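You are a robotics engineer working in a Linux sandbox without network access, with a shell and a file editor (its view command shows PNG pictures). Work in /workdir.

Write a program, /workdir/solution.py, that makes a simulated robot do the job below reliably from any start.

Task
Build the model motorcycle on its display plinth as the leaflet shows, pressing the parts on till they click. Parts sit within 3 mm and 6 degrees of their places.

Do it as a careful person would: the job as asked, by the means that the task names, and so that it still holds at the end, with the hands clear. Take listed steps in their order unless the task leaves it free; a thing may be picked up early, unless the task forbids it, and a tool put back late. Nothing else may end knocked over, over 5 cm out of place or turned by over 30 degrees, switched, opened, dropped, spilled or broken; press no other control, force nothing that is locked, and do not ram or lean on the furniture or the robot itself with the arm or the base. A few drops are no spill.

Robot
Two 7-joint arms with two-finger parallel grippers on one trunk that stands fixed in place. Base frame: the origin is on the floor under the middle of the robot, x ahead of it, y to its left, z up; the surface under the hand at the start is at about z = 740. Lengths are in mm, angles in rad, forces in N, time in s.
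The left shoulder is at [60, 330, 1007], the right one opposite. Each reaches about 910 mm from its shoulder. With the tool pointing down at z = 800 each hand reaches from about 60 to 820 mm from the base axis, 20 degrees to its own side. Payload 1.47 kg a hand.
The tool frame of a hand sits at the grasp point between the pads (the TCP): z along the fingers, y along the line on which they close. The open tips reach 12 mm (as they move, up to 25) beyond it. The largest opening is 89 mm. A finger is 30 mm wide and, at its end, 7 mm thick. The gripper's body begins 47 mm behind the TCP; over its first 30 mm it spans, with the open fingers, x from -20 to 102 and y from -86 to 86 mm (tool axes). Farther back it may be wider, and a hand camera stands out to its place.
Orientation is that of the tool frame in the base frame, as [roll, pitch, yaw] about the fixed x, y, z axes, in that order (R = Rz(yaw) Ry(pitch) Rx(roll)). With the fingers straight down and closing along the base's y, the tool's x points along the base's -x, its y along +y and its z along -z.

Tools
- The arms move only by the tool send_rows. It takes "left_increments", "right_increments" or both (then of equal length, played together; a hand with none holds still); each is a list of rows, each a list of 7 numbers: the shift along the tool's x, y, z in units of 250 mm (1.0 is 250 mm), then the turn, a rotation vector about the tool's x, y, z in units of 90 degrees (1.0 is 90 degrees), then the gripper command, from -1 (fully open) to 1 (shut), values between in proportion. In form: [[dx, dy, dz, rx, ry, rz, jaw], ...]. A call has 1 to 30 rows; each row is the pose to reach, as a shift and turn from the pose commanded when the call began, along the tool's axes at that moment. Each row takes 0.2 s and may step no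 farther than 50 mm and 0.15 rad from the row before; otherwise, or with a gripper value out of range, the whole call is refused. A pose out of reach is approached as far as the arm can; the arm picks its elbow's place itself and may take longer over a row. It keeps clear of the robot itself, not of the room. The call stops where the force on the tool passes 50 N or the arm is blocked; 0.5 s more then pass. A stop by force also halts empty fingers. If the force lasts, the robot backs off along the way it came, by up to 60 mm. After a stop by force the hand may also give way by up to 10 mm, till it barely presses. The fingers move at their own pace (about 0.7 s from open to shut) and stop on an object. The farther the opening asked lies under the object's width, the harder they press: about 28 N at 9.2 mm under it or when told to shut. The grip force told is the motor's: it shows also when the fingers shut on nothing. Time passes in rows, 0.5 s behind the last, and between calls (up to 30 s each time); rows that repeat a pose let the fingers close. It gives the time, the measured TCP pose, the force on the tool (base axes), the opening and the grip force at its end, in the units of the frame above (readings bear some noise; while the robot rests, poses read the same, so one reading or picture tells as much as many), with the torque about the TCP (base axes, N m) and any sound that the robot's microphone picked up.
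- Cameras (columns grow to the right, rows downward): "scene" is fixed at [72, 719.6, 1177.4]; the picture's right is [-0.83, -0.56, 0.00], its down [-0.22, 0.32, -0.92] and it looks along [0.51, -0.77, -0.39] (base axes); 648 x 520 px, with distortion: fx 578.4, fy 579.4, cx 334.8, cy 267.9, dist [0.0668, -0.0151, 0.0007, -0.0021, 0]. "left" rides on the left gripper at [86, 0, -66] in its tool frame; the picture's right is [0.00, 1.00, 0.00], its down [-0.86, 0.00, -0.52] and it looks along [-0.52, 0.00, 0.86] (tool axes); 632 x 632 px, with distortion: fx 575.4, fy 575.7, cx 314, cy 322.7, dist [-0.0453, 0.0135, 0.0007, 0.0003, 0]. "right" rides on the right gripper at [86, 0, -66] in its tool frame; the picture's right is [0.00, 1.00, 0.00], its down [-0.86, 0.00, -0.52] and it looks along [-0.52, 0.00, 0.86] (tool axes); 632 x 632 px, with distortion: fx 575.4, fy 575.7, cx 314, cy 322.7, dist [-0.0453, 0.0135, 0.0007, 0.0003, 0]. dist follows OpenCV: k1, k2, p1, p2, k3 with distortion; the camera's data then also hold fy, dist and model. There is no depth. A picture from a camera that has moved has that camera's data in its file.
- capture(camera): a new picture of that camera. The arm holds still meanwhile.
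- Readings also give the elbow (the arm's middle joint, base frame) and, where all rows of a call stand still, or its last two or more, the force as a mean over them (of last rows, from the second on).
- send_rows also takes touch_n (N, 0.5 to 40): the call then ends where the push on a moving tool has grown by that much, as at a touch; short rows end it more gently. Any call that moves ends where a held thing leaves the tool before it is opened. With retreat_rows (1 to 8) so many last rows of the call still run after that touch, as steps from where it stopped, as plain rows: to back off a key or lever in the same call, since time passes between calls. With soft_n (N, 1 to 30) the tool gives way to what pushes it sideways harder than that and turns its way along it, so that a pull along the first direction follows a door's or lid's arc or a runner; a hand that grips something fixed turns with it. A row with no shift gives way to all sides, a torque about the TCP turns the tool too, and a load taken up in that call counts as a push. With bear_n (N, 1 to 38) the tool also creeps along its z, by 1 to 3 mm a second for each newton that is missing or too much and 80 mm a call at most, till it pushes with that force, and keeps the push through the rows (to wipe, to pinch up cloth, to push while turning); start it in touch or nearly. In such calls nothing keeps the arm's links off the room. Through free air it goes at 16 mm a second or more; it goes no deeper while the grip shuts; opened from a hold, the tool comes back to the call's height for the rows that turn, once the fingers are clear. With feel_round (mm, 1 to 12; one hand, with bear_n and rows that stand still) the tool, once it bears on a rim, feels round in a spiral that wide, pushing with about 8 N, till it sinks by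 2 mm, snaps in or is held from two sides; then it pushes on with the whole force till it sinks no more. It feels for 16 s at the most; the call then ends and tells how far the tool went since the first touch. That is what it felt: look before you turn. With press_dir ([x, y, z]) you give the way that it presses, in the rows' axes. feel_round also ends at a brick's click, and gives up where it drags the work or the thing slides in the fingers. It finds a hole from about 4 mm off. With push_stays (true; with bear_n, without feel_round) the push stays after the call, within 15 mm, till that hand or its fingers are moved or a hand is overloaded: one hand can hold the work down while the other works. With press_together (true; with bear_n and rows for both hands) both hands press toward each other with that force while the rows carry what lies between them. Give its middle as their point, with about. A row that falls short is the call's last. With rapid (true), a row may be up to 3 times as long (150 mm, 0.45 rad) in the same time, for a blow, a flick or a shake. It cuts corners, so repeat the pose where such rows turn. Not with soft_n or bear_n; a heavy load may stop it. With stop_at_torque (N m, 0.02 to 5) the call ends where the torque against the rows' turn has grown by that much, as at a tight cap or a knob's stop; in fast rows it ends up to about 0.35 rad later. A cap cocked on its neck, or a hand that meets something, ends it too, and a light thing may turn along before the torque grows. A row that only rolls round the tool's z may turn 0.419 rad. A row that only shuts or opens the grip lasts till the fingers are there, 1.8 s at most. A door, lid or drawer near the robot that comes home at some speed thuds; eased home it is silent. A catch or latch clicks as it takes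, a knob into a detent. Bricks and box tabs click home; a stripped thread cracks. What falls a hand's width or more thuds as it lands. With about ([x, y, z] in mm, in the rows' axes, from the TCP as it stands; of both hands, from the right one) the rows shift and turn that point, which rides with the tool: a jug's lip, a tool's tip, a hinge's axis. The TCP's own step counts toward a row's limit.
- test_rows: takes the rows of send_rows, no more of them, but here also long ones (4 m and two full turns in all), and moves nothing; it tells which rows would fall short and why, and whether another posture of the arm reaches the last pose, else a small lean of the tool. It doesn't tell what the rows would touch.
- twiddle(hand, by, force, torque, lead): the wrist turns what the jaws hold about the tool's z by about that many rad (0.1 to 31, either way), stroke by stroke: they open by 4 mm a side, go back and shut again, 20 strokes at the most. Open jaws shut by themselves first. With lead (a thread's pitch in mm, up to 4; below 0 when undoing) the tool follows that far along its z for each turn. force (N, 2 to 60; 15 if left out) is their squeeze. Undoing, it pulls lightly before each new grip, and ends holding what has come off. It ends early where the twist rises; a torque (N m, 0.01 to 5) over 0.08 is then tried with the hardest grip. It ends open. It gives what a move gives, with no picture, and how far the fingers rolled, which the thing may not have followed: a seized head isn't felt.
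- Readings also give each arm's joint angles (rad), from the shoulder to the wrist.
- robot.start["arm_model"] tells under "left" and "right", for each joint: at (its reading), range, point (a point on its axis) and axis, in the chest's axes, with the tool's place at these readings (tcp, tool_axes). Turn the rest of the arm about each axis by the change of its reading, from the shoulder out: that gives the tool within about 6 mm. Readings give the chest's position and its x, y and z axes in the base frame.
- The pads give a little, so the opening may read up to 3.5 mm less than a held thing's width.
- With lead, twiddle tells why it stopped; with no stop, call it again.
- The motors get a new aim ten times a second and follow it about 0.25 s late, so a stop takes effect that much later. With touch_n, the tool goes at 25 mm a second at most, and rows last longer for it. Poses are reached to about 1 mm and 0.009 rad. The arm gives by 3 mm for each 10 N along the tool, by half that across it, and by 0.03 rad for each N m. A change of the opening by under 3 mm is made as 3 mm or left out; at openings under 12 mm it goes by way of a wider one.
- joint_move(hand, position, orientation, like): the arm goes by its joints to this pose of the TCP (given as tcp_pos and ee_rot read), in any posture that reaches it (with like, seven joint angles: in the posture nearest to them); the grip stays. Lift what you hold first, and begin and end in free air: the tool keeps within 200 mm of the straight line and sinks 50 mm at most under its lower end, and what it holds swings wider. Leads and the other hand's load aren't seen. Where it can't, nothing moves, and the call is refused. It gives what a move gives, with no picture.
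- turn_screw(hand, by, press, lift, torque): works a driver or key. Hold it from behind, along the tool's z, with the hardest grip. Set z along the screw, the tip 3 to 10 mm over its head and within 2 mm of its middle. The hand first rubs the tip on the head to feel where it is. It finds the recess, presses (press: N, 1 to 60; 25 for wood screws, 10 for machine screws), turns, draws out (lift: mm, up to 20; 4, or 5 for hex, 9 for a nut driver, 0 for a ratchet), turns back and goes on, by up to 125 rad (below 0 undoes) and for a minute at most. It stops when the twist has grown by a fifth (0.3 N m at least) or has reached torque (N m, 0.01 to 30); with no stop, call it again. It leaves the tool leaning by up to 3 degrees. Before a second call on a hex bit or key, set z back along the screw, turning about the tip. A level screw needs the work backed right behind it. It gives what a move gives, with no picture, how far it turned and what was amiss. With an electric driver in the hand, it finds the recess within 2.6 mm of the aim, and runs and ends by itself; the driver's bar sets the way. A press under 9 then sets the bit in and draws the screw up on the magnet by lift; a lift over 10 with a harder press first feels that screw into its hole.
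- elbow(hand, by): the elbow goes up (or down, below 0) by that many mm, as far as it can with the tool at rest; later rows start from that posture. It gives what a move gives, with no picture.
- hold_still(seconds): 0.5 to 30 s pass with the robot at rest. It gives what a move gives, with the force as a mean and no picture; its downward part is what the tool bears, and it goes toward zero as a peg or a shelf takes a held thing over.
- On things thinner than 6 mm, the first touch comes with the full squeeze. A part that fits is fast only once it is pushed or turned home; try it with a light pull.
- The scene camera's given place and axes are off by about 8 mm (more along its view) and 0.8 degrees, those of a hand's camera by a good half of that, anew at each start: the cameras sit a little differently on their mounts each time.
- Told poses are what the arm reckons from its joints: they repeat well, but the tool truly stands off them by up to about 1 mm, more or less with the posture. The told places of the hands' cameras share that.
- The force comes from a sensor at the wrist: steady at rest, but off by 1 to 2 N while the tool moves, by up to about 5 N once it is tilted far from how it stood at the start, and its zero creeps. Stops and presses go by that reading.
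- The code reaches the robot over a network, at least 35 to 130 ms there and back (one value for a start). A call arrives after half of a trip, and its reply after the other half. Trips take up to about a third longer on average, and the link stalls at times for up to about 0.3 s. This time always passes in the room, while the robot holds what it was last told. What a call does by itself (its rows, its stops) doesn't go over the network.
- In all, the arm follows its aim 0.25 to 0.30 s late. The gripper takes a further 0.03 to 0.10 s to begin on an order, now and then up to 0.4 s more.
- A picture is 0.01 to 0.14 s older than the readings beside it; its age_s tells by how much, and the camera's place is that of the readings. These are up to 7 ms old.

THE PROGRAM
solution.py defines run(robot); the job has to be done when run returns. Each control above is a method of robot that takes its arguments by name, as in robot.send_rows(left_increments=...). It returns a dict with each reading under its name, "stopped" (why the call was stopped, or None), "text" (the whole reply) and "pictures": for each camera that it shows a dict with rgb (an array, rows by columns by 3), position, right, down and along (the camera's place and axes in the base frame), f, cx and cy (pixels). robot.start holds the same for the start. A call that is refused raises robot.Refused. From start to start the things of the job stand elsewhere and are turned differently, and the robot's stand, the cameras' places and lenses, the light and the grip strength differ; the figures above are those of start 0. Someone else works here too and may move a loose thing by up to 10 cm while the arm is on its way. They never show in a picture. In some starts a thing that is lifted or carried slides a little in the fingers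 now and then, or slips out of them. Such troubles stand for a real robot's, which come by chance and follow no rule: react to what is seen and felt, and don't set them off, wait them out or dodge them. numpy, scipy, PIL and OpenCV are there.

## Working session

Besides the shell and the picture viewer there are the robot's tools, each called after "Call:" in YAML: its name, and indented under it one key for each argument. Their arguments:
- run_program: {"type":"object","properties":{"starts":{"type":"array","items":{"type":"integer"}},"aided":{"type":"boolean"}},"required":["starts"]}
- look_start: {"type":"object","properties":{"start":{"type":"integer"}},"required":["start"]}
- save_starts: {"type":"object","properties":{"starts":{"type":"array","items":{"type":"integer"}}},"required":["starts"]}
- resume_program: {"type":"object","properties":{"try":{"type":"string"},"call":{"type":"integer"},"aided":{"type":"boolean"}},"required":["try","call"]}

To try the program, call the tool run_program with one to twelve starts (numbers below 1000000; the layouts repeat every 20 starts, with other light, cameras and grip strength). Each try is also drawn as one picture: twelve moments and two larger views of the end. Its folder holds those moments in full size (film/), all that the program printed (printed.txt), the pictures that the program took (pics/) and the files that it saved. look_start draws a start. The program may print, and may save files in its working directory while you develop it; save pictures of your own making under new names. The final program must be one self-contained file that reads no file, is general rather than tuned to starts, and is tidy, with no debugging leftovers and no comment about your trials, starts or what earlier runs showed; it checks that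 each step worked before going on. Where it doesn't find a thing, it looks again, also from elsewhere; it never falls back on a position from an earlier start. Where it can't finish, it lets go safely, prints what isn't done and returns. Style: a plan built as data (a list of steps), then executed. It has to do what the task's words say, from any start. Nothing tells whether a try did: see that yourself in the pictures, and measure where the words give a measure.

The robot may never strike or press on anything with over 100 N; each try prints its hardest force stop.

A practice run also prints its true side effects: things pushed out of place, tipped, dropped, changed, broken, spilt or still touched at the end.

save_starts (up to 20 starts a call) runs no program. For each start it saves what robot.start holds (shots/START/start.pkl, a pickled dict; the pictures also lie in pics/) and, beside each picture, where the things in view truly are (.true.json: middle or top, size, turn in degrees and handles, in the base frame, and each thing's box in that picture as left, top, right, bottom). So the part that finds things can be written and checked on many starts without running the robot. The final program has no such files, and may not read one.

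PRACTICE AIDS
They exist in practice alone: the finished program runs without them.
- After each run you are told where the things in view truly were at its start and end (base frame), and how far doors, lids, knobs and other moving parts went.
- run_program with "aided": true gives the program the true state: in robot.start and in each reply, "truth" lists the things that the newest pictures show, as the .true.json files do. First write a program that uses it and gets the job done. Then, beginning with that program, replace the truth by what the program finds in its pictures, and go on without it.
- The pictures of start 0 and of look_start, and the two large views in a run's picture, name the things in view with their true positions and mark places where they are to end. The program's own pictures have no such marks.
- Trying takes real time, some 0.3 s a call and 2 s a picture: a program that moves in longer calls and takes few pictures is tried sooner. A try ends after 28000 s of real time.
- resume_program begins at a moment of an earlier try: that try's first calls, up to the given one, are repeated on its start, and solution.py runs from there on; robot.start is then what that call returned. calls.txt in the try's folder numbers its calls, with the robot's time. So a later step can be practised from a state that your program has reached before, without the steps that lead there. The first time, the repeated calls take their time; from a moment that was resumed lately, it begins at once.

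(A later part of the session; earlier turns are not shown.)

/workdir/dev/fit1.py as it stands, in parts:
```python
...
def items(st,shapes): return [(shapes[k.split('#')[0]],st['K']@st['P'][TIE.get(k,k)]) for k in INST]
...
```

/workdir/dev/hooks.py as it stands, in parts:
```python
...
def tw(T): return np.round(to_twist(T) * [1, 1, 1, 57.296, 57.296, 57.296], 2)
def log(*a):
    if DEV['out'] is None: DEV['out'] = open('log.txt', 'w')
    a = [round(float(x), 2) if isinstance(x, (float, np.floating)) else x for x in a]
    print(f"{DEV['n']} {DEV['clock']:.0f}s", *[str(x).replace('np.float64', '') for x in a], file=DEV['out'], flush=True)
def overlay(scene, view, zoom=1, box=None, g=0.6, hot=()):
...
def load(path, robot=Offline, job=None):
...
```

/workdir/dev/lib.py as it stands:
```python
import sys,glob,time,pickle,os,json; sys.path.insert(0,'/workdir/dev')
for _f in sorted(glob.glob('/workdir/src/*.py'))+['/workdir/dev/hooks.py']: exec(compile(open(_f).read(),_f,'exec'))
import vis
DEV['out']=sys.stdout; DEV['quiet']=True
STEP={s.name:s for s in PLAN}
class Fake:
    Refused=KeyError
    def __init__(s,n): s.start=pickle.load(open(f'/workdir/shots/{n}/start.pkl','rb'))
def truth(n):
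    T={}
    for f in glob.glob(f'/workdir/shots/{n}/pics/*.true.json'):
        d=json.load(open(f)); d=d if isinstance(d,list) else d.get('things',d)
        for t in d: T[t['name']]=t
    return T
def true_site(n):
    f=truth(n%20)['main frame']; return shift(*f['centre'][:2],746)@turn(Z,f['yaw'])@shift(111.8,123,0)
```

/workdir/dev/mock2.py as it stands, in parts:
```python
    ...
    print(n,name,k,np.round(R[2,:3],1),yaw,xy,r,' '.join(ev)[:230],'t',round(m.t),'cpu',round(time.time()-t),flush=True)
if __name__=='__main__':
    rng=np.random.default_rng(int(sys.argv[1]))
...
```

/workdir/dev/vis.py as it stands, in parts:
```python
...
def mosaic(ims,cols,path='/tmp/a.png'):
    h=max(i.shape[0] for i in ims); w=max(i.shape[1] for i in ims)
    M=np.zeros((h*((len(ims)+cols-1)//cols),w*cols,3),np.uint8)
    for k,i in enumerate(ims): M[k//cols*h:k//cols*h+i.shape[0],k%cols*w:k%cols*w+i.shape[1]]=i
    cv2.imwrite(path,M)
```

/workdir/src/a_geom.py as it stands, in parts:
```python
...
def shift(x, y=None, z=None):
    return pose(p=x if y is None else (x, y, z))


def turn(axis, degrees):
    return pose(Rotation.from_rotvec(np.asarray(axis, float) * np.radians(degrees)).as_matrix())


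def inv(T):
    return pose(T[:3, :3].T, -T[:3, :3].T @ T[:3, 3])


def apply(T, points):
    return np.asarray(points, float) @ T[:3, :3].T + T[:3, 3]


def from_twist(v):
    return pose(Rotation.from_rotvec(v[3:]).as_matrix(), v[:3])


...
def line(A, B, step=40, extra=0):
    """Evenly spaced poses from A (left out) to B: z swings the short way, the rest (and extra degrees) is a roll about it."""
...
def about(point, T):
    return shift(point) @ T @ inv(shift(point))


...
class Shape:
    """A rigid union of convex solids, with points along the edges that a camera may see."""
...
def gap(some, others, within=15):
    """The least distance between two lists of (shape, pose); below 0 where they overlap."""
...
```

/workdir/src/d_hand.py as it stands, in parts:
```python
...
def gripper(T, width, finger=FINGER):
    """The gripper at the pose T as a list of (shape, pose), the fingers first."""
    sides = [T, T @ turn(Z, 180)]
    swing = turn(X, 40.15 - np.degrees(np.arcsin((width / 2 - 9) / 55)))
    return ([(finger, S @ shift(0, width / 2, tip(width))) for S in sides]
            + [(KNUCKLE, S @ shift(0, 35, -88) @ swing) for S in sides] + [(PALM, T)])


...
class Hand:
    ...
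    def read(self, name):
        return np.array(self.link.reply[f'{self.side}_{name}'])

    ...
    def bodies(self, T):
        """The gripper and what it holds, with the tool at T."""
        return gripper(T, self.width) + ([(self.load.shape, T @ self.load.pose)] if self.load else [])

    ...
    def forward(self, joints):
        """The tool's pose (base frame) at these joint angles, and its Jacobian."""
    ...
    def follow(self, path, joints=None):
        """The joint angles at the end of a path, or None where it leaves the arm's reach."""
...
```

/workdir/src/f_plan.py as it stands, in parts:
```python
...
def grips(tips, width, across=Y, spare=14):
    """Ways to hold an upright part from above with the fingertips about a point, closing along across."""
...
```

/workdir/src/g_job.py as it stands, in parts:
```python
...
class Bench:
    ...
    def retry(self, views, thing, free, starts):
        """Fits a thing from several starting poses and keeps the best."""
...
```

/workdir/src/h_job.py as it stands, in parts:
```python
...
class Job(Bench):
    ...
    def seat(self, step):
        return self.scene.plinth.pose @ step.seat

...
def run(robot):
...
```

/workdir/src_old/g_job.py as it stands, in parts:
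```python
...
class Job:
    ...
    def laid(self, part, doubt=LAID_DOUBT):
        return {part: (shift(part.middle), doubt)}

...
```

View /workdir/runs/018_start1/film.png

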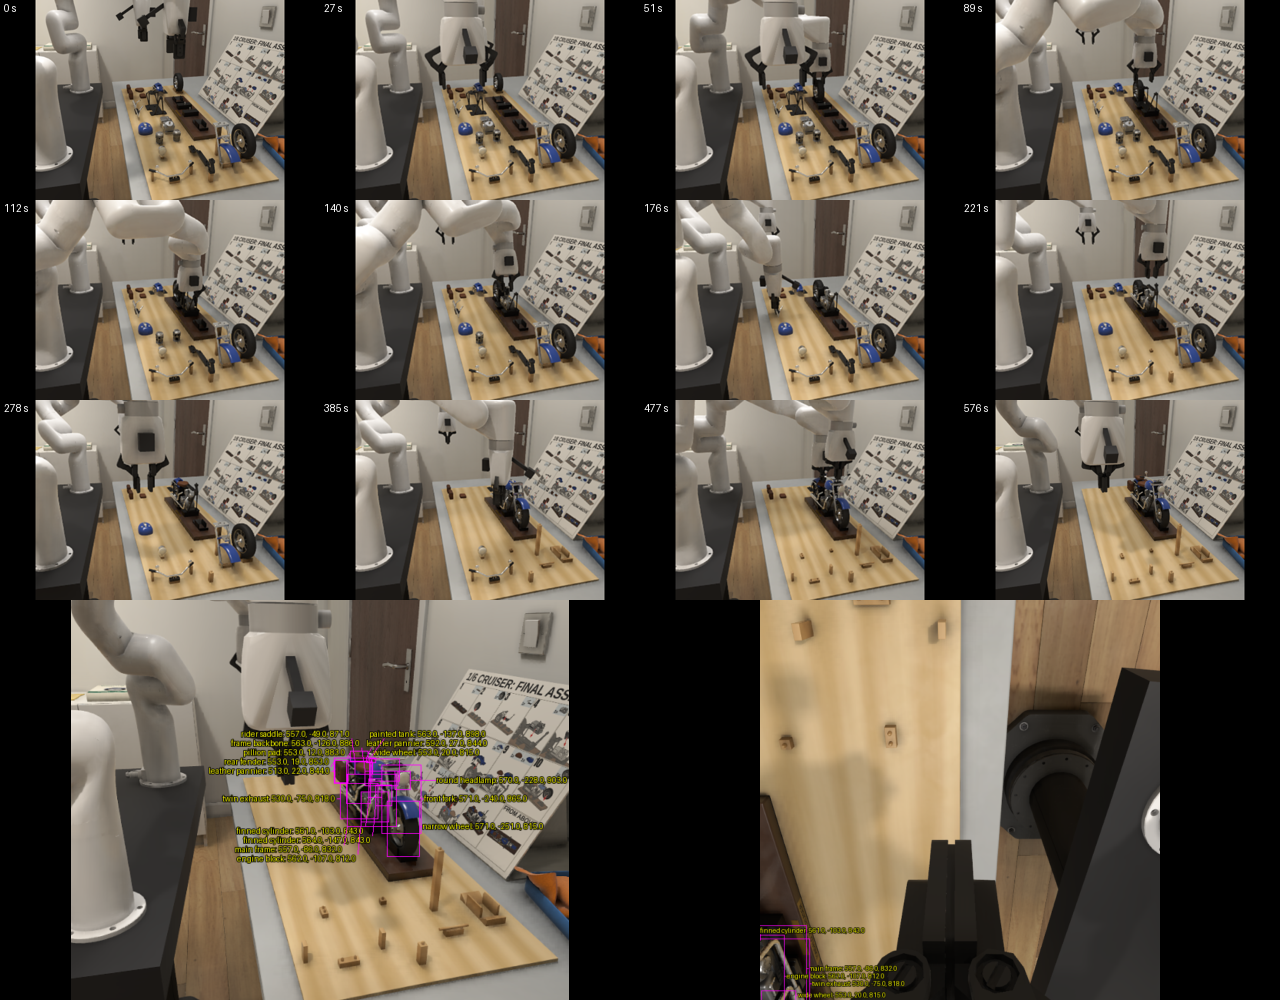

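```bash
cd /workdir && cat > dev/ev.sh <<'EOF'
#!/bin/bash
# notable events of runs
for d in "$@"; do echo "=== $d"; grep -a "TROUBLE\|swing\|handover\|recognise\|slid?\|pop\|offered\|call .*stopped\|thud\|NOTE" $d/log.txt | cut -c1-${W:-190} | head -${N:-30}; done
EOF
chmod +x dev/ev.sh; dev/ev.sh runs/018_start{0,2,6,8,11}; for s in 0 1 2 6 8 11; do grep -a "survey" runs/018_start$s/log.txt | sed "s/[()']//g; s/, [0-9]*,/,/g" ; grep -a " cal " runs/018_start$s/log.txt; done; tail -n1 runs/018*/log.txt | grep saved
```

```text
=== runs/018_start0
29 48s recognise rear cylinder 120 [44, 42, 41, 41, 17, 16] 0.57 [ 123.34 -109.91   11.47   99.93  -35.53 -110.34]
107 173s recognise rear cylinder 120 [10, 9, 9, 9, 9, 8] 0.34 [   5.11    3.88    9.28   99.97  -46.27 -117.97]
113 181s recognise rear cylinder 120 [6, 6, 5, 5, 5, 5] 0.76 [  71.19 -225.44    3.64  -26.46   88.62   87.24]
113 181s TROUBLE there is no way to take the rear cylinder
113 181s TROUBLE there is no way to take the rear cylinder
113 181s TROUBLE there is no way to take the rear cylinder
113 181s TROUBLE there is no way to take the rear cylinder
113 181s TROUBLE there is no way to take the rear cylinder
113 181s TROUBLE there is no way to take the rear cylinder
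113 181s TROUBLE there is no way to take the rear cylinder
=== runs/018_start2
29 46s recognise fork 480 [690, 264, 24, -15, -19, -23] 0.78 [291.26 -62.    25.15  49.33  94.3   83.66]
183 242s swing left [-127.43   -0.49  174.78   -0.07 -179.84   -0.59] None False
184 244s TROUBLE joint_move was refused: it found no way there; nothing moved
184 244s swing left [-127.43   -0.49  174.78   -0.07 -179.84   -0.59] None False
185 245s TROUBLE joint_move was refused: it found no way there; nothing moved
185 245s swing left [-127.43   -0.49  174.78   -0.07 -179.84   -0.59] None False
186 246s TROUBLE joint_move was refused: it found no way there; nothing moved
186 246s swing left [-127.43   -0.49  174.78   -0.07 -179.84   -0.59] None False
187 246s TROUBLE joint_move was refused: it found no way there; nothing moved
187 246s swing left [-127.43   -0.49  174.78   -0.07 -179.84   -0.59] None False
188 247s TROUBLE joint_move was refused: it found no way there; nothing moved
188 247s swing left [-127.43   -0.49  174.78   -0.07 -179.84   -0.59] None False
189 248s TROUBLE joint_move was refused: it found no way there; nothing moved
189 248s swing left [-127.43   -0.49  174.78   -0.07 -179.84   -0.59] None False
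190 249s TROUBLE joint_move was refused: it found no way there; nothing moved
=== runs/018_start6
28 43s recognise wide wheel 99 [338, 291, 290, 253, 111, 91] 0.9 [-398.56   60.99    5.57  -17.63   22.28   75.37]
35 54s recognise narrow wheel 99 [254, 250, 250, 249, 46, 44] 0.89 [411.12  61.21   2.9   -1.07 -18.91  -5.15]
83 119s recognise engine 448 [521, 85, 64, 30, 29, 28] 0.78 [  31.51 -120.7     0.23   -0.16   -0.32    0.33]
110 156s swing right [-33.72   0.73 148.52  -0.21 157.63   0.32] None False
122 171s TROUBLE the rear cylinder missed its pegs
133 187s    call send_rows {'bear_n': 10, 'feel_round': 3} {'stopped': 'stopped in row 3 (right hand): it sank and bears again, or is held from two sides; the commanded pose is now the measu
267 353s slid? 0.62
=== runs/018_start8
29 46s recognise backbone 624 [444, 143, 102, -2, -6, -6] 0.78 [ 396.66 -103.76    7.23    3.38  125.83  125.72]
55 82s slid? 0.28
59 91s TROUBLE it is not clear how the frame sat in the fingers
67 108s recognise frame 518 [-30, -32, -37, -41, -44, -54] 0.39 [-144.37   78.24   37.33   94.22   56.48   42.4 ]
74 128s recognise frame 518 [30, 25, -7, -16, -20, -25] 0.35 [  34.95  -85.69   78.18 -155.79   -1.91   -7.81]
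80 141s recognise frame 518 [43, -92, -95, -103, -104, -108] 0.44 [ 35.44 -56.12   4.11   2.12   1.28  -1.64]
88 163s recognise frame 518 [-49, -56, -58, -64, -78, -81] 0.36 [426.42 -85.2   20.71 -41.59 -56.08  88.04]
94 176s recognise frame 518 [-19, -38, -44, -52, -58, -63] 0.17 [  72.22 -348.72   20.72  -61.63   20.59  -47.45]
101 191s recognise frame 518 [-11, -14, -14, -21, -26, -26] 0.46 [-85.46 230.77  24.22 -13.6  -82.34 118.97]
107 204s recognise frame 518 [-4, -4, -9, -15, -17, -23] 0.31 [-402.77    1.22   32.14  -31.87  118.96 -108.04]
116 230s recognise frame 518 [-77, -87, -89, -90, -93, -100] 0.25 [ 301.7  -120.26   32.88  -91.63   47.11  -39.5 ]
122 242s recognise frame 518 [-42, -43, -51, -62, -65, -79] 0.17 [ 619.74 -329.22   78.47 -126.02 -118.38   -5.16]
128 258s recognise frame 518 [-99, -116, -132, -142, -149, -152] 0.1 [-641.88  202.01   76.35  -90.6   141.65  -36.97]
134 270s recognise frame 518 [-25, -30, -34, -35, -35, -47] 0.33 [-306.    -12.58   25.77  -29.78  -70.95  101.4 ]
134 270s TROUBLE the frame is nowhere to be seen
140 282s recognise frame 518 [-65, -73, -107, -111, -112, -142] 0.05 [-485.28  124.14   74.06   46.2  -167.73   39.58]
146 294s recognise frame 518 [-50, -72, -76, -80, -80, -82] 0.25 [-357.53 -127.94   41.54   36.4  -123.62  -98.69]
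153 313s recognise frame 518 [-46, -63, -65, -65, -66, -73] 0.29 [-303.55 -118.63   39.72   63.02 -112.52  -84.52]
159 325s recognise frame 518 [-4, -10, -13, -13, -25, -26] 0.35 [ -84.49  -21.95   75.3   -29.93 -162.58   30.51]
165 338s recognise frame 518 [-9, -13, -13, -13, -17, -18] 0.27 [-303.31  -15.48   29.35  -52.72  -97.07   85.14]
172 359s recognise frame 518 [101, 28, 0, -4, -5, -8] 0.41 [  32.2   -81.1    81.07 -157.76   -3.32   -8.13]
178 371s recognise frame 518 [10, -54, -57, -64, -67, -68] 0.43 [ 36.68 -54.59   2.98   3.53   0.89  -1.36]
187 399s recognise frame 518 [-37, -42, -43, -46, -47, -50] 0.39 [422.86 -74.61  25.55 -39.41 -62.86  91.87]
193 412s recognise frame 518 [-23, -27, -32, -37, -41, -58] 0.19 [  70.64 -348.51   21.83  -62.91   23.49  -47.43]
201 437s recognise frame 518 [-77, -77, -82, -87, -93, -101] 0.25 [ 323.51 -100.75   75.19 -135.49   71.51  -23.84]
207 450s recognise frame 518 [-46, -47, -49, -54, -58, -62] 0.18 [ 620.52 -328.59   78.83 -126.23 -119.33   -5.12]
207 450s TROUBLE the frame is nowhere to be seen
215 472s recognise frame 518 [-74, -100, -122, -135, -137, -138] 0.01 [ 772.7  -479.82   76.36 -135.63  -74.53    8.62]
221 485s recognise frame 518 [-103, -109, -111, -122, -126, -127] 0.11 [ 620.87 -315.33   79.54   51.58 -165.36    0.8 ]
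228 502s recognise frame 518 [-106, -111, -111, -113, -116, -117] 0.23 [ 317.43 -100.     74.4  -134.56   78.2   -27.89]
=== runs/018_start11
101 138s TROUBLE the rear cylinder missed its pegs
111 154s    call send_rows {'bear_n': 10, 'feel_round': 3} {'stopped': 'stopped in row 3 (right hand): it sank and bears again, or is held from two sides; the commanded pose is now the measu
171 231s TROUBLE the backbone missed its pegs
236 315s slid? 0.51
238 317s slid? 0.5
318 425s slid? 0.58
325 432s TROUBLE the lamp missed its pegs
327 434s slid? 0.6
335 450s    call send_rows {'bear_n': 10, 'feel_round': 3} {'stopped': 'stopped in row 3 (right hand): it sank and bears again, or is held from two sides; the commanded pose is now the measu
337 452s    call send_rows {} {'heard': 'thud'}
338 452s TROUBLE the lamp does not sit in its place
344 460s recognise lamp 870 [19, 17, 15, 14, 14, 14] 0.64 [   4.96   38.74   13.19   22.55 -122.68  107.2 ]
344 460s TROUBLE there is no way to take the lamp
344 460s TROUBLE there is no way to take the lamp
344 460s TROUBLE there is no way to take the lamp
344 460s TROUBLE there is no way to take the lamp
344 460s TROUBLE there is no way to take the lamp
22 36s survey {wide wheel: 0.85, frame: 0.91, engine: 0.8, rear cylinder: 0.03, front cylinder: 0.81, exhaust: 0.79, backbone: 0.86, fender: 0.84, saddle: 0.96, tank: 0.8, narrow wheel: 0.81, fork: 0.79, lamp: 0.74, handlebar: 0.77, right pannier: 0.8, left pannier: 0.78, pillion pad: 0.97, 454}
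11 18s cal right [-4.5  -1.51 -5.43  0.05 -0.23  0.48] [655.35   4.8  745.6    0.     0.05 -83.57]
22 36s cal left [ 4.09  0.69  2.04  0.28 -0.01  0.19] [656.45   3.9  746.4    0.04  -0.11 -83.61]
22 35s survey {wide wheel: 0.85, frame: 0.91, engine: 0.83, rear cylinder: 0.88, front cylinder: 0.84, exhaust: 0.76, backbone: 0.89, fender: 0.84, saddle: 0.96, tank: 0.82, narrow wheel: 0.88, fork: 0.82, lamp: 0.79, handlebar: 0.8, right pannier: 0.79, left pannier: 0.79, pillion pad: 0.97, 457}
11 18s cal right [ 0.64  2.82 -0.18 -0.12  0.36  0.16] [ 560.71 -115.03  745.48   -0.04    0.1   -86.04]
22 35s cal left [ 0.68  4.2  -8.97  0.18 -0.4   0.11] [ 559.89 -114.45  745.62   -0.11    0.08  -86.1 ]
22 35s survey {wide wheel: 0.82, frame: 0.86, engine: 0.82, rear cylinder: 0.88, front cylinder: 0.85, exhaust: 0.78, backbone: 0.87, fender: 0.79, saddle: 0.95, tank: 0.81, narrow wheel: 0.88, fork: 0.18, lamp: 0.75, handlebar: 0.77, right pannier: 0.81, left pannier: 0.8, pillion pad: 0.96, 477}
11 18s cal right [-1.79  0.04 -5.03  0.2  -0.32  0.4 ] [ 582.77 -141.24  745.96   -0.02    0.03  -93.47]
22 35s cal left [-1.66  0.84  0.1  -0.06  0.1  -0.14] [ 582.52 -141.64  746.24   -0.07   -0.05  -93.48]
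22 35s survey {wide wheel: 0.14, frame: 0.87, engine: 0.79, rear cylinder: 0.85, front cylinder: 0.83, exhaust: 0.74, backbone: 0.83, fender: 0.81, saddle: 0.95, tank: 0.8, narrow wheel: 0.2, fork: 0.8, lamp: 0.74, handlebar: 0.77, right pannier: 0.79, left pannier: 0.78, pillion pad: 0.96, 472}
11 18s cal right [ 0.1  -1.91 -6.56 -0.31 -0.2  -0.2 ] [562.12 -20.83 746.32   0.     0.06 -89.  ]
22 35s cal left [ 0.14  2.17  2.63  0.1  -0.03  0.53] [560.69 -21.08 745.8   -0.05   0.06 -89.17]
22 35s survey {wide wheel: 0.82, frame: 0.88, engine: 0.75, rear cylinder: 0.81, front cylinder: 0.77, exhaust: 0.74, backbone: 0.15, fender: 0.8, saddle: 0.95, tank: 0.79, narrow wheel: 0.82, fork: 0.75, lamp: 0.69, handlebar: 0.7, right pannier: 0.79, left pannier: 0.78, pillion pad: 0.96, 468}
11 17s cal right [-2.39  1.76  4.48  0.17 -0.47  0.03] [596.53  52.   745.89  -0.     0.01 -84.76]
22 35s cal left [ 0.2  -4.39 -7.38 -0.04 -0.07  0.25] [595.19  51.91 745.51  -0.02  -0.03 -84.88]
23 38s survey {wide wheel: 0.85, frame: 0.89, engine: 0.75, rear cylinder: 0.77, front cylinder: 0.76, exhaust: 0.8, backbone: 0.83, fender: 0.82, saddle: 0.95, tank: 0.79, narrow wheel: 0.8, fork: 0.76, lamp: 0.72, handlebar: 0.71, right pannier: 0.78, left pannier: 0.76, pillion pad: 0.97, 399}
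11 18s cal right [-1.59 -2.71  3.89 -0.3  -0.34 -0.11] [483.15  21.   747.24   0.09  -0.01 -89.16]
23 38s cal left [ 5.67  1.65  0.75  0.49 -0.17 -0.16] [481.99  21.13 745.91  -0.03  -0.02 -89.1 ]
419 572s == saved s088_pillion_pad.pkl cpu 31 MB 270
464 614s == saved s095_pillion_pad.pkl cpu 37 MB 303
```

```bash
cd /workdir/dev && cat > v.py <<'EOF'
from lib import *
def find(run,k):
    return glob.glob(f'/workdir/runs/{run}/s{int(k):03d}_*.pkl')[0]
def show(items,zoom=1,box=None,cols=2,raw=False):
    ims=[]; job=None
    for run,k,*which in items:
        job,views=load(find(run,k),job=job)
        for i,v in enumerate(views):
            if which and i not in which: continue
            im=overlay(job.scene,v,zoom,box); cv2.putText(im,f'{run[4:]} {os.path.basename(find(run,k))[1:-4]}',(4,14),0,0.45,(0,255,255),1); ims.append(im)
    vis.mosaic(ims,cols)
if __name__=='__main__':
    a=sys.argv[1:]; zoom=float(os.environ.get('Z',1)); box=eval(os.environ.get('B','None')); items=[]
    for x in a:
        if '_' in x: run=x
        else: items.append((run,*map(int,x.split(','))))
    show(items,zoom,box,int(os.environ.get('C',2)))
EOF
grep -a -A12 "##### frame 0" ../runs/018_start8/log.txt | cut -c1-150; ls ../runs/018_start8/ | grep "s0[01]"| tr '\n' ' ';  grep -av push ../runs/018_start11/log.txt | grep -a -A30 "##### lamp 0" | cut -c1-250;  ls ../runs/018_start11/ | grep "lamp\|tank"| tr '\n' ' '
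```

```text
47 72s ##### frame 0
49 74s laid left cost 0.0 [ 0.25  0.29 -0.05 -0.06 -0.04 -0.05] 0.86
52 79s grasped 47.7 47.6 27.6 [ 0.15 -0.08 -0.22  0.15  0.02  0.13]
55 82s slid? 0.28
55 82s inhand [ 4.3  -0.06 16.54 -0.79 -1.16  0.05] 0.44 plinth [-2.05  1.75  0.22] 0.38
59 91s TROUBLE it is not clear how the frame sat in the fingers
59 91s ##### frame 1
67 108s == saved s011_locate_frame.pkl cpu 15 MB 324
67 108s recognise frame 518 [-30, -32, -37, -41, -44, -54] 0.39 [-144.37   78.24   37.33   94.22   56.48   42.4 ]
74 128s == saved s012_locate_frame.pkl cpu 21 MB 324
74 128s recognise frame 518 [30, 25, -7, -16, -20, -25] 0.35 [  34.95  -85.69   78.18 -155.79   -1.91   -7.81]
80 141s == saved s013_locate_frame.pkl cpu 27 MB 324
80 141s recognise frame 518 [43, -92, -95, -103, -104, -108] 0.44 [ 35.44 -56.12   4.11   2.12   1.28  -1.64]
s001_cal.pkl s002_locate_backbone.pkl s003_v_found_backbone.pkl s004_v_wide_wheel_laid.pkl s005_v_wide_wheel.pkl s006_v_wide_wheel.pkl s007_v_wide_wheel_after.pkl s008_wide_wheel.pkl s009_v_frame_laid.pkl s010_v_frame.pkl s011_locate_frame.pkl s012_locate_frame.pkl s013_locate_frame.pkl s014_locate_frame.pkl s015_locate_frame.pkl s016_locate_frame.pkl s017_locate_frame.pkl s018_locate_frame.pkl s019_locate_frame.pkl 310 411s ##### lamp 0
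312 416s laid right cost 0.0 [ 0.09  0.66  0.06  0.    0.04 -0.24] 0.64
315 421s grasped 27.7 28 27.6 [-0.65  0.46 -0.01  0.15 -0.09  0.3 ]
318 425s slid? 0.58
318 425s inhand [-0.67  0.31 -1.02  0.01 -0.1  -0.12] 0.58 plinth [-0.74  0.95 -0.19] 0.86
318 425s at [-0.09 -0.91 47.32 -0.16 -0.17  0.21]
320 427s inhand [ 0.24  0.04 -0.71  0.06 -0.43 -0.25] 0.65 plinth [-0.82  0.93 -0.24] 0.82
320 427s at [ 0.13 -0.19 16.8   0.37 -0.19  0.49]
321 428s height [-0.01  0.61  7.91 -0.21 -0.07 -0.02] [0. 0. 0.]
322 429s height [ 0.09  0.09  5.41 -0.1  -0.07 -0.02] [-0.   0.   0.9]
324 431s height [ 0.09  0.3   5.24  0.21  0.21 -0.03] [ 1.07 -1.19  9.4 ]
324 431s height [ 0.09  0.3   5.24  0.21  0.21 -0.03] [ 1.07 -1.19  9.4 ]
325 432s TROUBLE the lamp missed its pegs
325 432s ##### lamp 1
327 434s slid? 0.6
327 434s inhand [-0.13  0.02  0.01 -0.01  0.23 -0.06] 0.6 plinth [-0.53  0.96 -0.24] 0.85
327 434s at [-0.68 -0.03 46.05 -0.17  0.15  0.03]
329 436s inhand [ 0.28 -0.   -0.15  0.04 -0.36 -0.13] 0.65 plinth [-0.71  1.2  -0.31] 0.84
329 436s at [ 0.86  0.15 16.58  0.17 -0.43  0.24]
330 437s height [-0.67 -0.18  7.05 -0.1   0.2   0.24] [0. 0. 0.]
331 438s height [-0.14  0.11  5.86 -0.1   0.31  0.23] [0.1 0.1 0.5]
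333 440s height [-0.05  0.7   5.64  0.41  0.19  0.06] [ 1.36 -1.99  9.01]
335 450s    call send_rows {'bear_n': 10, 'feel_round': 3} {'stopped': 'stopped in row 3 (right hand): it sank and bears again, or is held from two sides; the commanded pose is now the measured one', 'the right tool went since the first touch': [-5.6
335 450s height [-5.25 -6.34 -0.11 -0.7  -0.42  0.76] [0.1 0.3 1.6]
337 452s    call send_rows {} {'heard': 'thud'}
338 452s after [-0.39  0.66 -0.32 -0.31  0.29  0.35] 0.22 plinth [-0.62  1.44 -0.19]
338 452s TROUBLE the lamp does not sit in its place
338 452s ##### lamp 2
344 460s == saved s072_locate_lamp.pkl cpu 26 MB 263
344 460s recognise lamp 870 [19, 17, 15, 14, 14, 14] 0.64 [   4.96   38.74   13.19   22.55 -122.68  107.2 ]
344 460s TROUBLE there is no way to take the lamp
s051_v_tank_laid.pkl s052_v_tank.pkl s053_v_tank.pkl s054_v_tank_after.pkl s055_tank.pkl s066_v_lamp_laid.pkl s067_v_lamp.pkl s068_v_lamp.pkl s069_v_lamp.pkl s070_v_lamp.pkl s071_v_lamp_after.pkl s072_locate_lamp.pkl s073_v_found_lamp.pkl 
```

```bash
cd /workdir/dev && python v.py 018_start8 10 13,0 018_start11 68 72,0
```

```text
(no output)
```

View /tmp/a.png

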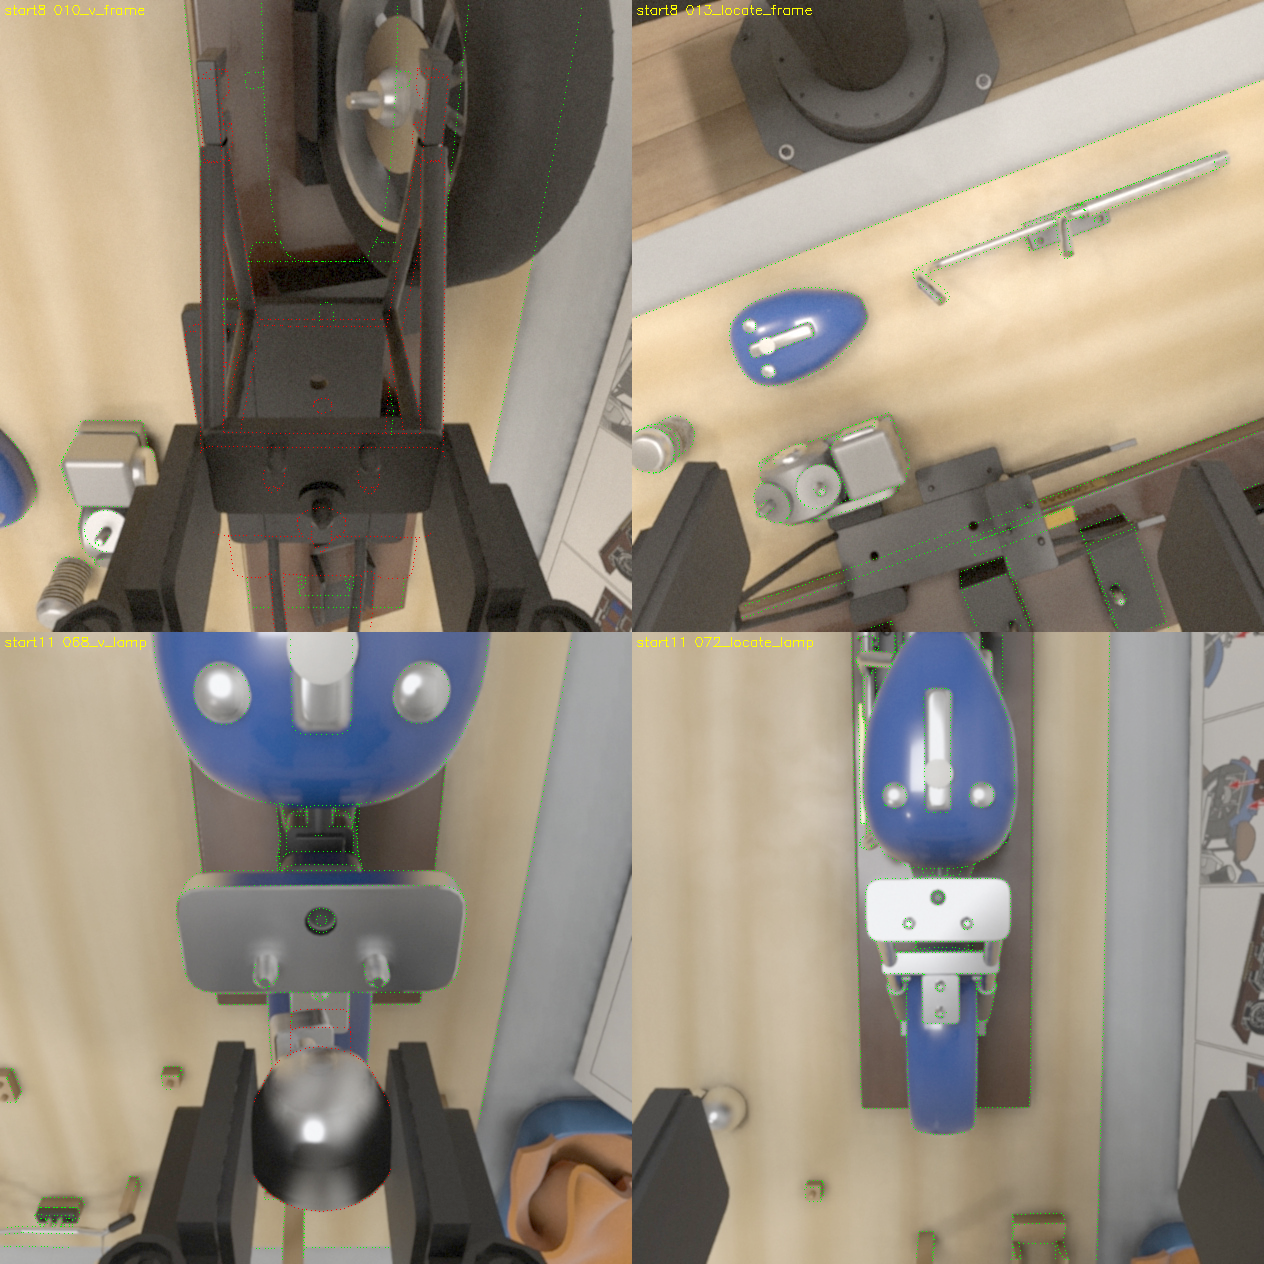

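```bash
cd /workdir/dev && cat > t.py <<'EOF'
from v import *
job,(v,)=load(find('018_start8',10)); part=job.parts['frame']; nominal=inv(STEP['frame'].grips[0].tool)
res=[]
for x,z,a in product((-6,0,6),(-6,0,6,12,18),(-20,-12,-6,0,6,12,20)):
    s=job.retry([v],part,lambda:{part:(shift(0,0,12),(3,0.5,3,0.02,0.1,0.02))},[about(12*Z,shift(x,0,z)@turn(Y,a))@nominal])
    res.append((s,part.pose))
res.sort(key=lambda r:-r[0])
for s,P in res[:40:4]: print(round(s,2),tw(shift(0,0,-12)@P@inv(nominal)@shift(0,0,12)))
part.pose=res[0][1]; print(tw(inv(job.seat(STEP['frame']))@part.place))
a=overlay(job.scene,v)
job,(v,)=load(find('018_start6',ks:=[int(os.path.basename(f)[1:4]) for f in sorted(glob.glob('/workdir/runs/018_start6/*v_frame.pkl'))][0]))
vis.mosaic([a,overlay(job.scene,v)],2)
EOF
python t.py; sed -n 48,62p ../runs/018_start8/calls.txt | cut -c1-150
```

```text
0.76 [ 6.18  0.11 20.9   0.33  2.48  0.44]
0.45 [ 3.67  0.16 17.5  -0.76 -0.42  0.06]
0.41 [-9.15  0.07 15.46 -0.05  5.49  0.53]
0.4 [-9.94 -0.47  8.66  0.48 -1.57  1.02]
0.38 [-4.03  0.38 15.21 -0.    0.99 -0.02]
0.37 [ -2.04  -0.09  -2.23   0.09 -17.59   0.55]
0.37 [ 6.2  -0.02 12.95  1.27 -5.68  0.99]
0.36 [ -1.89  -0.1   -4.49  -0.47 -15.96   0.22]
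0.35 [ -6.24   0.19   1.74   0.66 -16.79  -0.29]
0.35 [  2.05  -0.37  12.4    1.66 -19.04   1.14]
[-7.42 -3.53 57.24 -0.95  2.9  -0.58]
48 74.1 s send_rows
49 74.2 s capture
50 75.4 s send_rows
51 77.2 s send_rows
52 78.9 s send_rows
53 80.1 s send_rows
54 82.2 s send_rows
55 82.2 s capture
56 86.1 s send_rows
57 88.2 s send_rows
58 89.4 s send_rows
59 90.8 s send_rows
60 92.3 s send_rows
61 92.3 s capture
62 96.8 s send_rows
```

View /tmp/a.png

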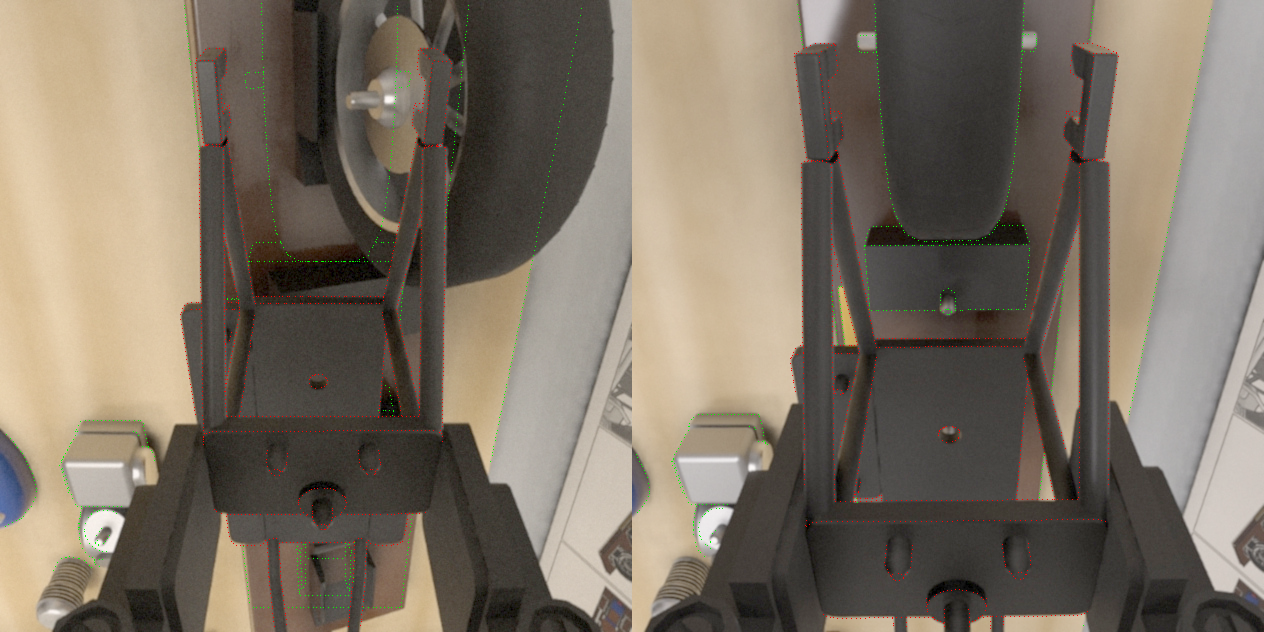

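```bash
cd /workdir/dev && ls ../runs/018_start2 | tail -4; cat > t.py <<'EOF'
from v import *
f=glob.glob('/workdir/runs/018_start2/*fender_laid.pkl')[0]
job,(v,)=load(f); h=job.left; s=STEP['fender']; print(h.read('joint angles'),h.limits.T, tw(h.other.tool), tw(h.tool), h.read('elbow'))
print('fk err',tw(inv(h.told)@h.forward(h.read('joint angles'))[0]))
goal=from_twist(np.array([-127.43,-0.49,174.78,0,-np.pi,0]))
for up in (0,20,40,60,80,120):
    print(up,h.follow(line(h.tool,shift(0,0,up)@goal)), h.follow(line(inv(h.site)@h.rest_tool,shift(0,0,up)@goal),h.rest))
print(h.pivots,h.axes,h.rest)
print(gap(gripper(goal,36),h.other.bodies(h.other.tool),200))
for f in sorted(glob.glob('/workdir/runs/018_start1/s*laid.pkl')):
    job,(v,)=load(f,job=job); h=v.hand; print(f[-25:],h.side,h.read('joint angles'),tw(inv(h.told)@h.forward(h.read('joint angles'))[0]))
EOF
python t.py
```

```text
s037_v_backbone_after.pkl
s038_backbone.pkl
s039_v_fender_laid.pkl
solution.py
[ 2.32 -0.73 -1.81  1.97 -0.8   1.12  2.35] [[-3.05 -2.02 -3.05 -0.05 -3.05 -1.66 -3.05]
 [ 3.05  2.06  3.05  3.16  3.05  3.11  3.05]] [ 313.   -223.41  259.77   -0.17  179.92    0.52] [-316.22  -55.07  123.16   -0.   -179.94    0.28] [ 236.   445.  1217.9]
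fk err [ 0.27  0.12 -0.2  -0.04  0.11  0.1 ]
0 None None
20 None None
40 None None
60 None None
80 None None
120 None None
[[  60.03  330.01 1006.9 ]
 [  60.03  330.01 1006.9 ]
 [  38.73  342.11 1298.9 ]
 [  84.04  315.92 1303.3 ]
 [ 385.27  141.98 1255.  ]
 [ 385.27  141.98 1255.  ]
 [ 451.08  103.99 1157.9 ]] [[ 0.    0.   -1.  ]
 [ 0.5   0.87  0.  ]
 [ 0.07 -0.04 -1.  ]
 [ 0.5   0.87  0.  ]
 [-0.81  0.47  0.35]
 [ 0.5   0.87 -0.  ]
 [ 0.    0.    1.  ]] [ 0.52 -0.08  0.01  2.01  0.    1.21 -2.62]
200
002_v_wide_wheel_laid.pkl left [ 0.84  0.41 -0.71  1.79  0.3   1.06  1.66] [-0.37  0.04  0.3   0.06  0.05  0.04]
rt1/s007_v_frame_laid.pkl right [ 2.89 -0.54 -2.    1.98 -0.59  0.99 -0.46] [-0.36 -0.24 -0.14 -0.06 -0.06 -0.  ]
t1/s012_v_engine_laid.pkl right [ 1.83 -0.53 -1.56  2.42 -0.72  0.87 -0.86] [-0.67 -0.54 -0.02  0.1  -0.05  0.06]
_v_rear_cylinder_laid.pkl right [ 1.63 -0.58 -1.54  2.4  -0.74  0.93 -1.04] [-0.81 -0.42  0.4   0.04 -0.   -0.01]
v_front_cylinder_laid.pkl right [ 1.36 -0.79 -1.3   2.59 -0.92  1.05 -0.9 ] [-0.47 -0.45  0.27  0.07 -0.03 -0.  ]
1/s029_v_exhaust_laid.pkl right [ 1.68 -0.27 -0.95  2.58 -0.23  0.63  1.09] [ 0.37 -0.01  0.07  0.01  0.01 -0.  ]
/s034_v_backbone_laid.pkl right [ 0.7   0.24 -1.03  2.23  0.3   0.81 -2.17] [-0.19 -0.46  0.47  0.08  0.    0.11]
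t1/s039_v_fender_laid.pkl left [ 1.17  0.08 -0.88  2.29  0.09  0.81  1.87] [-0.66 -0.37  0.3   0.    0.12  0.08]
t1/s044_v_saddle_laid.pkl left [ 1.03 -0.33 -0.87  2.7  -0.38  0.69  2.13] [-0.47  0.59 -0.48 -0.09 -0.04  0.03]
art1/s049_v_tank_laid.pkl right [ 1.08 -0.34 -0.79  2.73 -0.38  0.69 -1.02] [-0.52 -0.19  0.14  0.05 -0.05 -0.02]
4_v_narrow_wheel_laid.pkl right [ 0.47  0.62 -0.84  1.57  0.49  1.18 -2.11] [-0.37 -0.38 -0.07  0.08  0.05 -0.07]
art1/s059_v_fork_laid.pkl right [ 0.68  0.33 -0.95  1.91  0.31  1.06 -2.04] [-0.53 -0.54  0.8   0.08 -0.03  0.16]
art1/s064_v_lamp_laid.pkl right [ 2.38  0.27 -2.58  2.65  0.22  0.72 -2.02] [-0.54  0.06 -0.46 -0.06 -0.07  0.07]
s069_v_handlebar_laid.pkl right [ 1.68  0.09 -2.15  2.5   0.11  0.69 -0.63] [ 0.08  0.43 -0.38 -0.11  0.   -0.1 ]
_v_right_pannier_laid.pkl left [-0.43 -0.66  0.84  2.86  0.63  0.87  3.06] [ 0.22 -0.71  0.26  0.02  0.04  0.03]
9_v_left_pannier_laid.pkl left [-0.46 -0.51  1.09  2.69  0.64  0.81  0.17] [-0.2  -0.06  0.22  0.02 -0.04 -0.11]
84_v_pillion_pad_laid.pkl left [-0.99 -0.7   1.46  2.49  0.9   0.98  1.46] [-1.05 -0.03  0.    0.07 -0.02  0.06]
```

```bash
cd /workdir && grep -rah -i "test_rows\|would fall\|in reach\|posture" runs/*/printed.txt runs/*/log.txt 2>/dev/null | cut -c1-330 | sed 's/[0-9.]\+/N/g' | sort | uniq -c | sort -rn | head -12; grep -n -B1 -A4 "test_rows" src_old/*.py dev/exp.py | cut -c1-220 | head -30
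```

```text
      9    call N test_rows {} {'every row is in reach': ''}
      3 facing parallel every row is in reach
      3 facing crossed every row is in reach
      3 VN parallel every row is in reach
      1 {'stopped': None, 'text': 'left hand would fall short: row N (row N: the arm is stretched; short by N mm and N rad; no clear posture reaches the last pose from here)', 'left hand would fall short': 'row N (row N: the arm is stretched; short by N mm and N rad; no clear posture reaches the last pose from here)', 'pictu
      1 every row is in reach
```

```bash
cd /workdir/dev && cat > st.py <<'EOF'
from lib import *
import re,collections
def nums(l): return [np.array(x.split(),float) for x in re.findall(r'\[([-0-9. e+]+)\]',l)]
def T_(v): return from_twist(v/[1,1,1,57.296,57.296,57.296])
S=collections.defaultdict(list)
for d in sys.argv[1:]:
  for f in sorted(glob.glob(f'/workdir/runs/{d}*/log.txt')):
    cur=None
    for l in open(f,errors='ignore'):
        w=l.split()
        if len(w)<3: continue
        if w[2]=='#####': cur=dict(name=' '.join(w[3:-1]),att=int(w[-1]),T=np.eye(4),h=[],sc=[],run=f.split('/')[-2],push=0); S[cur['name']].append(cur)
        elif not cur: continue
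        elif w[2]=='laid': cur.update(side=w[3][0],cost=float(w[5]),ls=float(w[-1]))
        elif w[2]=='inhand': cur['T']=T_(nums(l)[0])@cur['T']; cur['sc'].append(float(l.split(']')[1].split()[0]))
        elif w[2]=='height': cur['h'].append(nums(l)[0])
        elif w[2]=='after': cur['after']=nums(l)[0]; cur['as']=float(l.split(']')[1].split()[0])
        elif w[2]=='handover': cur['att']=9
        elif w[2]=='push': cur['push']=max(cur['push'],nums(l)[0][2])
        elif w[2]=='touch': cur['poke']=1
for name,L in S.items():
    for cost in sorted({c['cost'] for c in L if c['att']==0 and 'cost' in c and len(c['h'])>1}):
        K=[c for c in L if c['att']==0 and c.get('cost')==cost and len(c['h'])>1]
        g=[g for g in STEP[name].grips if g.cost==cost][0]; p=apply(inv(g.tool),[0,0,Shape(STEP[name].solids).low[2]])
        D=np.array([np.r_[apply(c['T'],p)-p,tw(c['T'])[3:]] for c in K]); A=[c for c in K if 'after' in c]
        print(f"{name[:13]:13s} c{cost:3.0f} n{len(K):2d} miss{len(K)-len(A)} poke{sum('poke' in c for c in K)}",'inh',np.round(np.median(D,0),1),'max',np.round(np.abs(D).max(0),1),'sc',min(c['ls'] for c in K),min(min(c['sc']) for c in K),min([c['as'] for c in A]+[1]),'h1',np.round(np.percentile([c['h'][1][2] for c in K],[0,50,100]),1),'F',round(max(c['push'] for c in K)))
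EOF
python st.py 018 | tr -s ' '; ls ../runs/018_start1 | grep "rear_cyl\|exhaust\|tank" | tr '\n' ' '; Z=2 B="(160,300,480,620)" python v.py 018_start1 19 31 51 66
```

```text
wide wheel c 0 n 6 miss0 poke0 inh [ 0.1 0.1 -0.2 -0. 0.2 0.1] max [1.4 0.5 0.6 0.6 1.6 0.2] sc 0.91 0.72 0.71 h1 [-0.3 -0.1 1.5] F 8
frame c 0 n 5 miss0 poke0 inh [-0.2 0.1 -0.1 -0.2 -0.2 -0. ] max [1.7 0.6 2.2 0.3 3. 0.3] sc 0.85 0.79 0.8 h1 [ 0.2 1.2 11.2] F 27
engine c 0 n 4 miss0 poke0 inh [-0.1 0.5 -0.1 -0.6 0. -0.4] max [0.2 0.8 0.3 0.7 0.3 0.4] sc 0.68 0.71 0.76 h1 [1.9 2.1 2.3] F 28
s017_v_rear_cylinder_laid.pkl s018_v_rear_cylinder.pkl s019_v_rear_cylinder.pkl s020_v_rear_cylinder.pkl s021_v_rear_cylinder.pkl s022_v_rear_cylinder_after.pkl s023_rear_cylinder.pkl s029_v_exhaust_laid.pkl s030_v_exhaust.pkl s031_v_exhaust.pkl s032_v_exhaust_after.pkl s033_exhaust.pkl s049_v_tank_laid.pkl s050_v_tank.pkl s051_v_tank.pkl s052_v_tank_after.pkl s053_tank.pkl Traceback (most recent call last):
  File "/workdir/dev/st.py", line 24, in <module>
    g=[g for g in STEP[name].grips if g.cost==cost][0]; p=apply(inv(g.tool),[0,0,Shape(STEP[name].solids).low[2]])
      ~~~~~~~~~~~~~~~~~~~~~~~~~~~~~~~~~~~~~~~~~~~~~^^^
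IndexError: list index out of range
```

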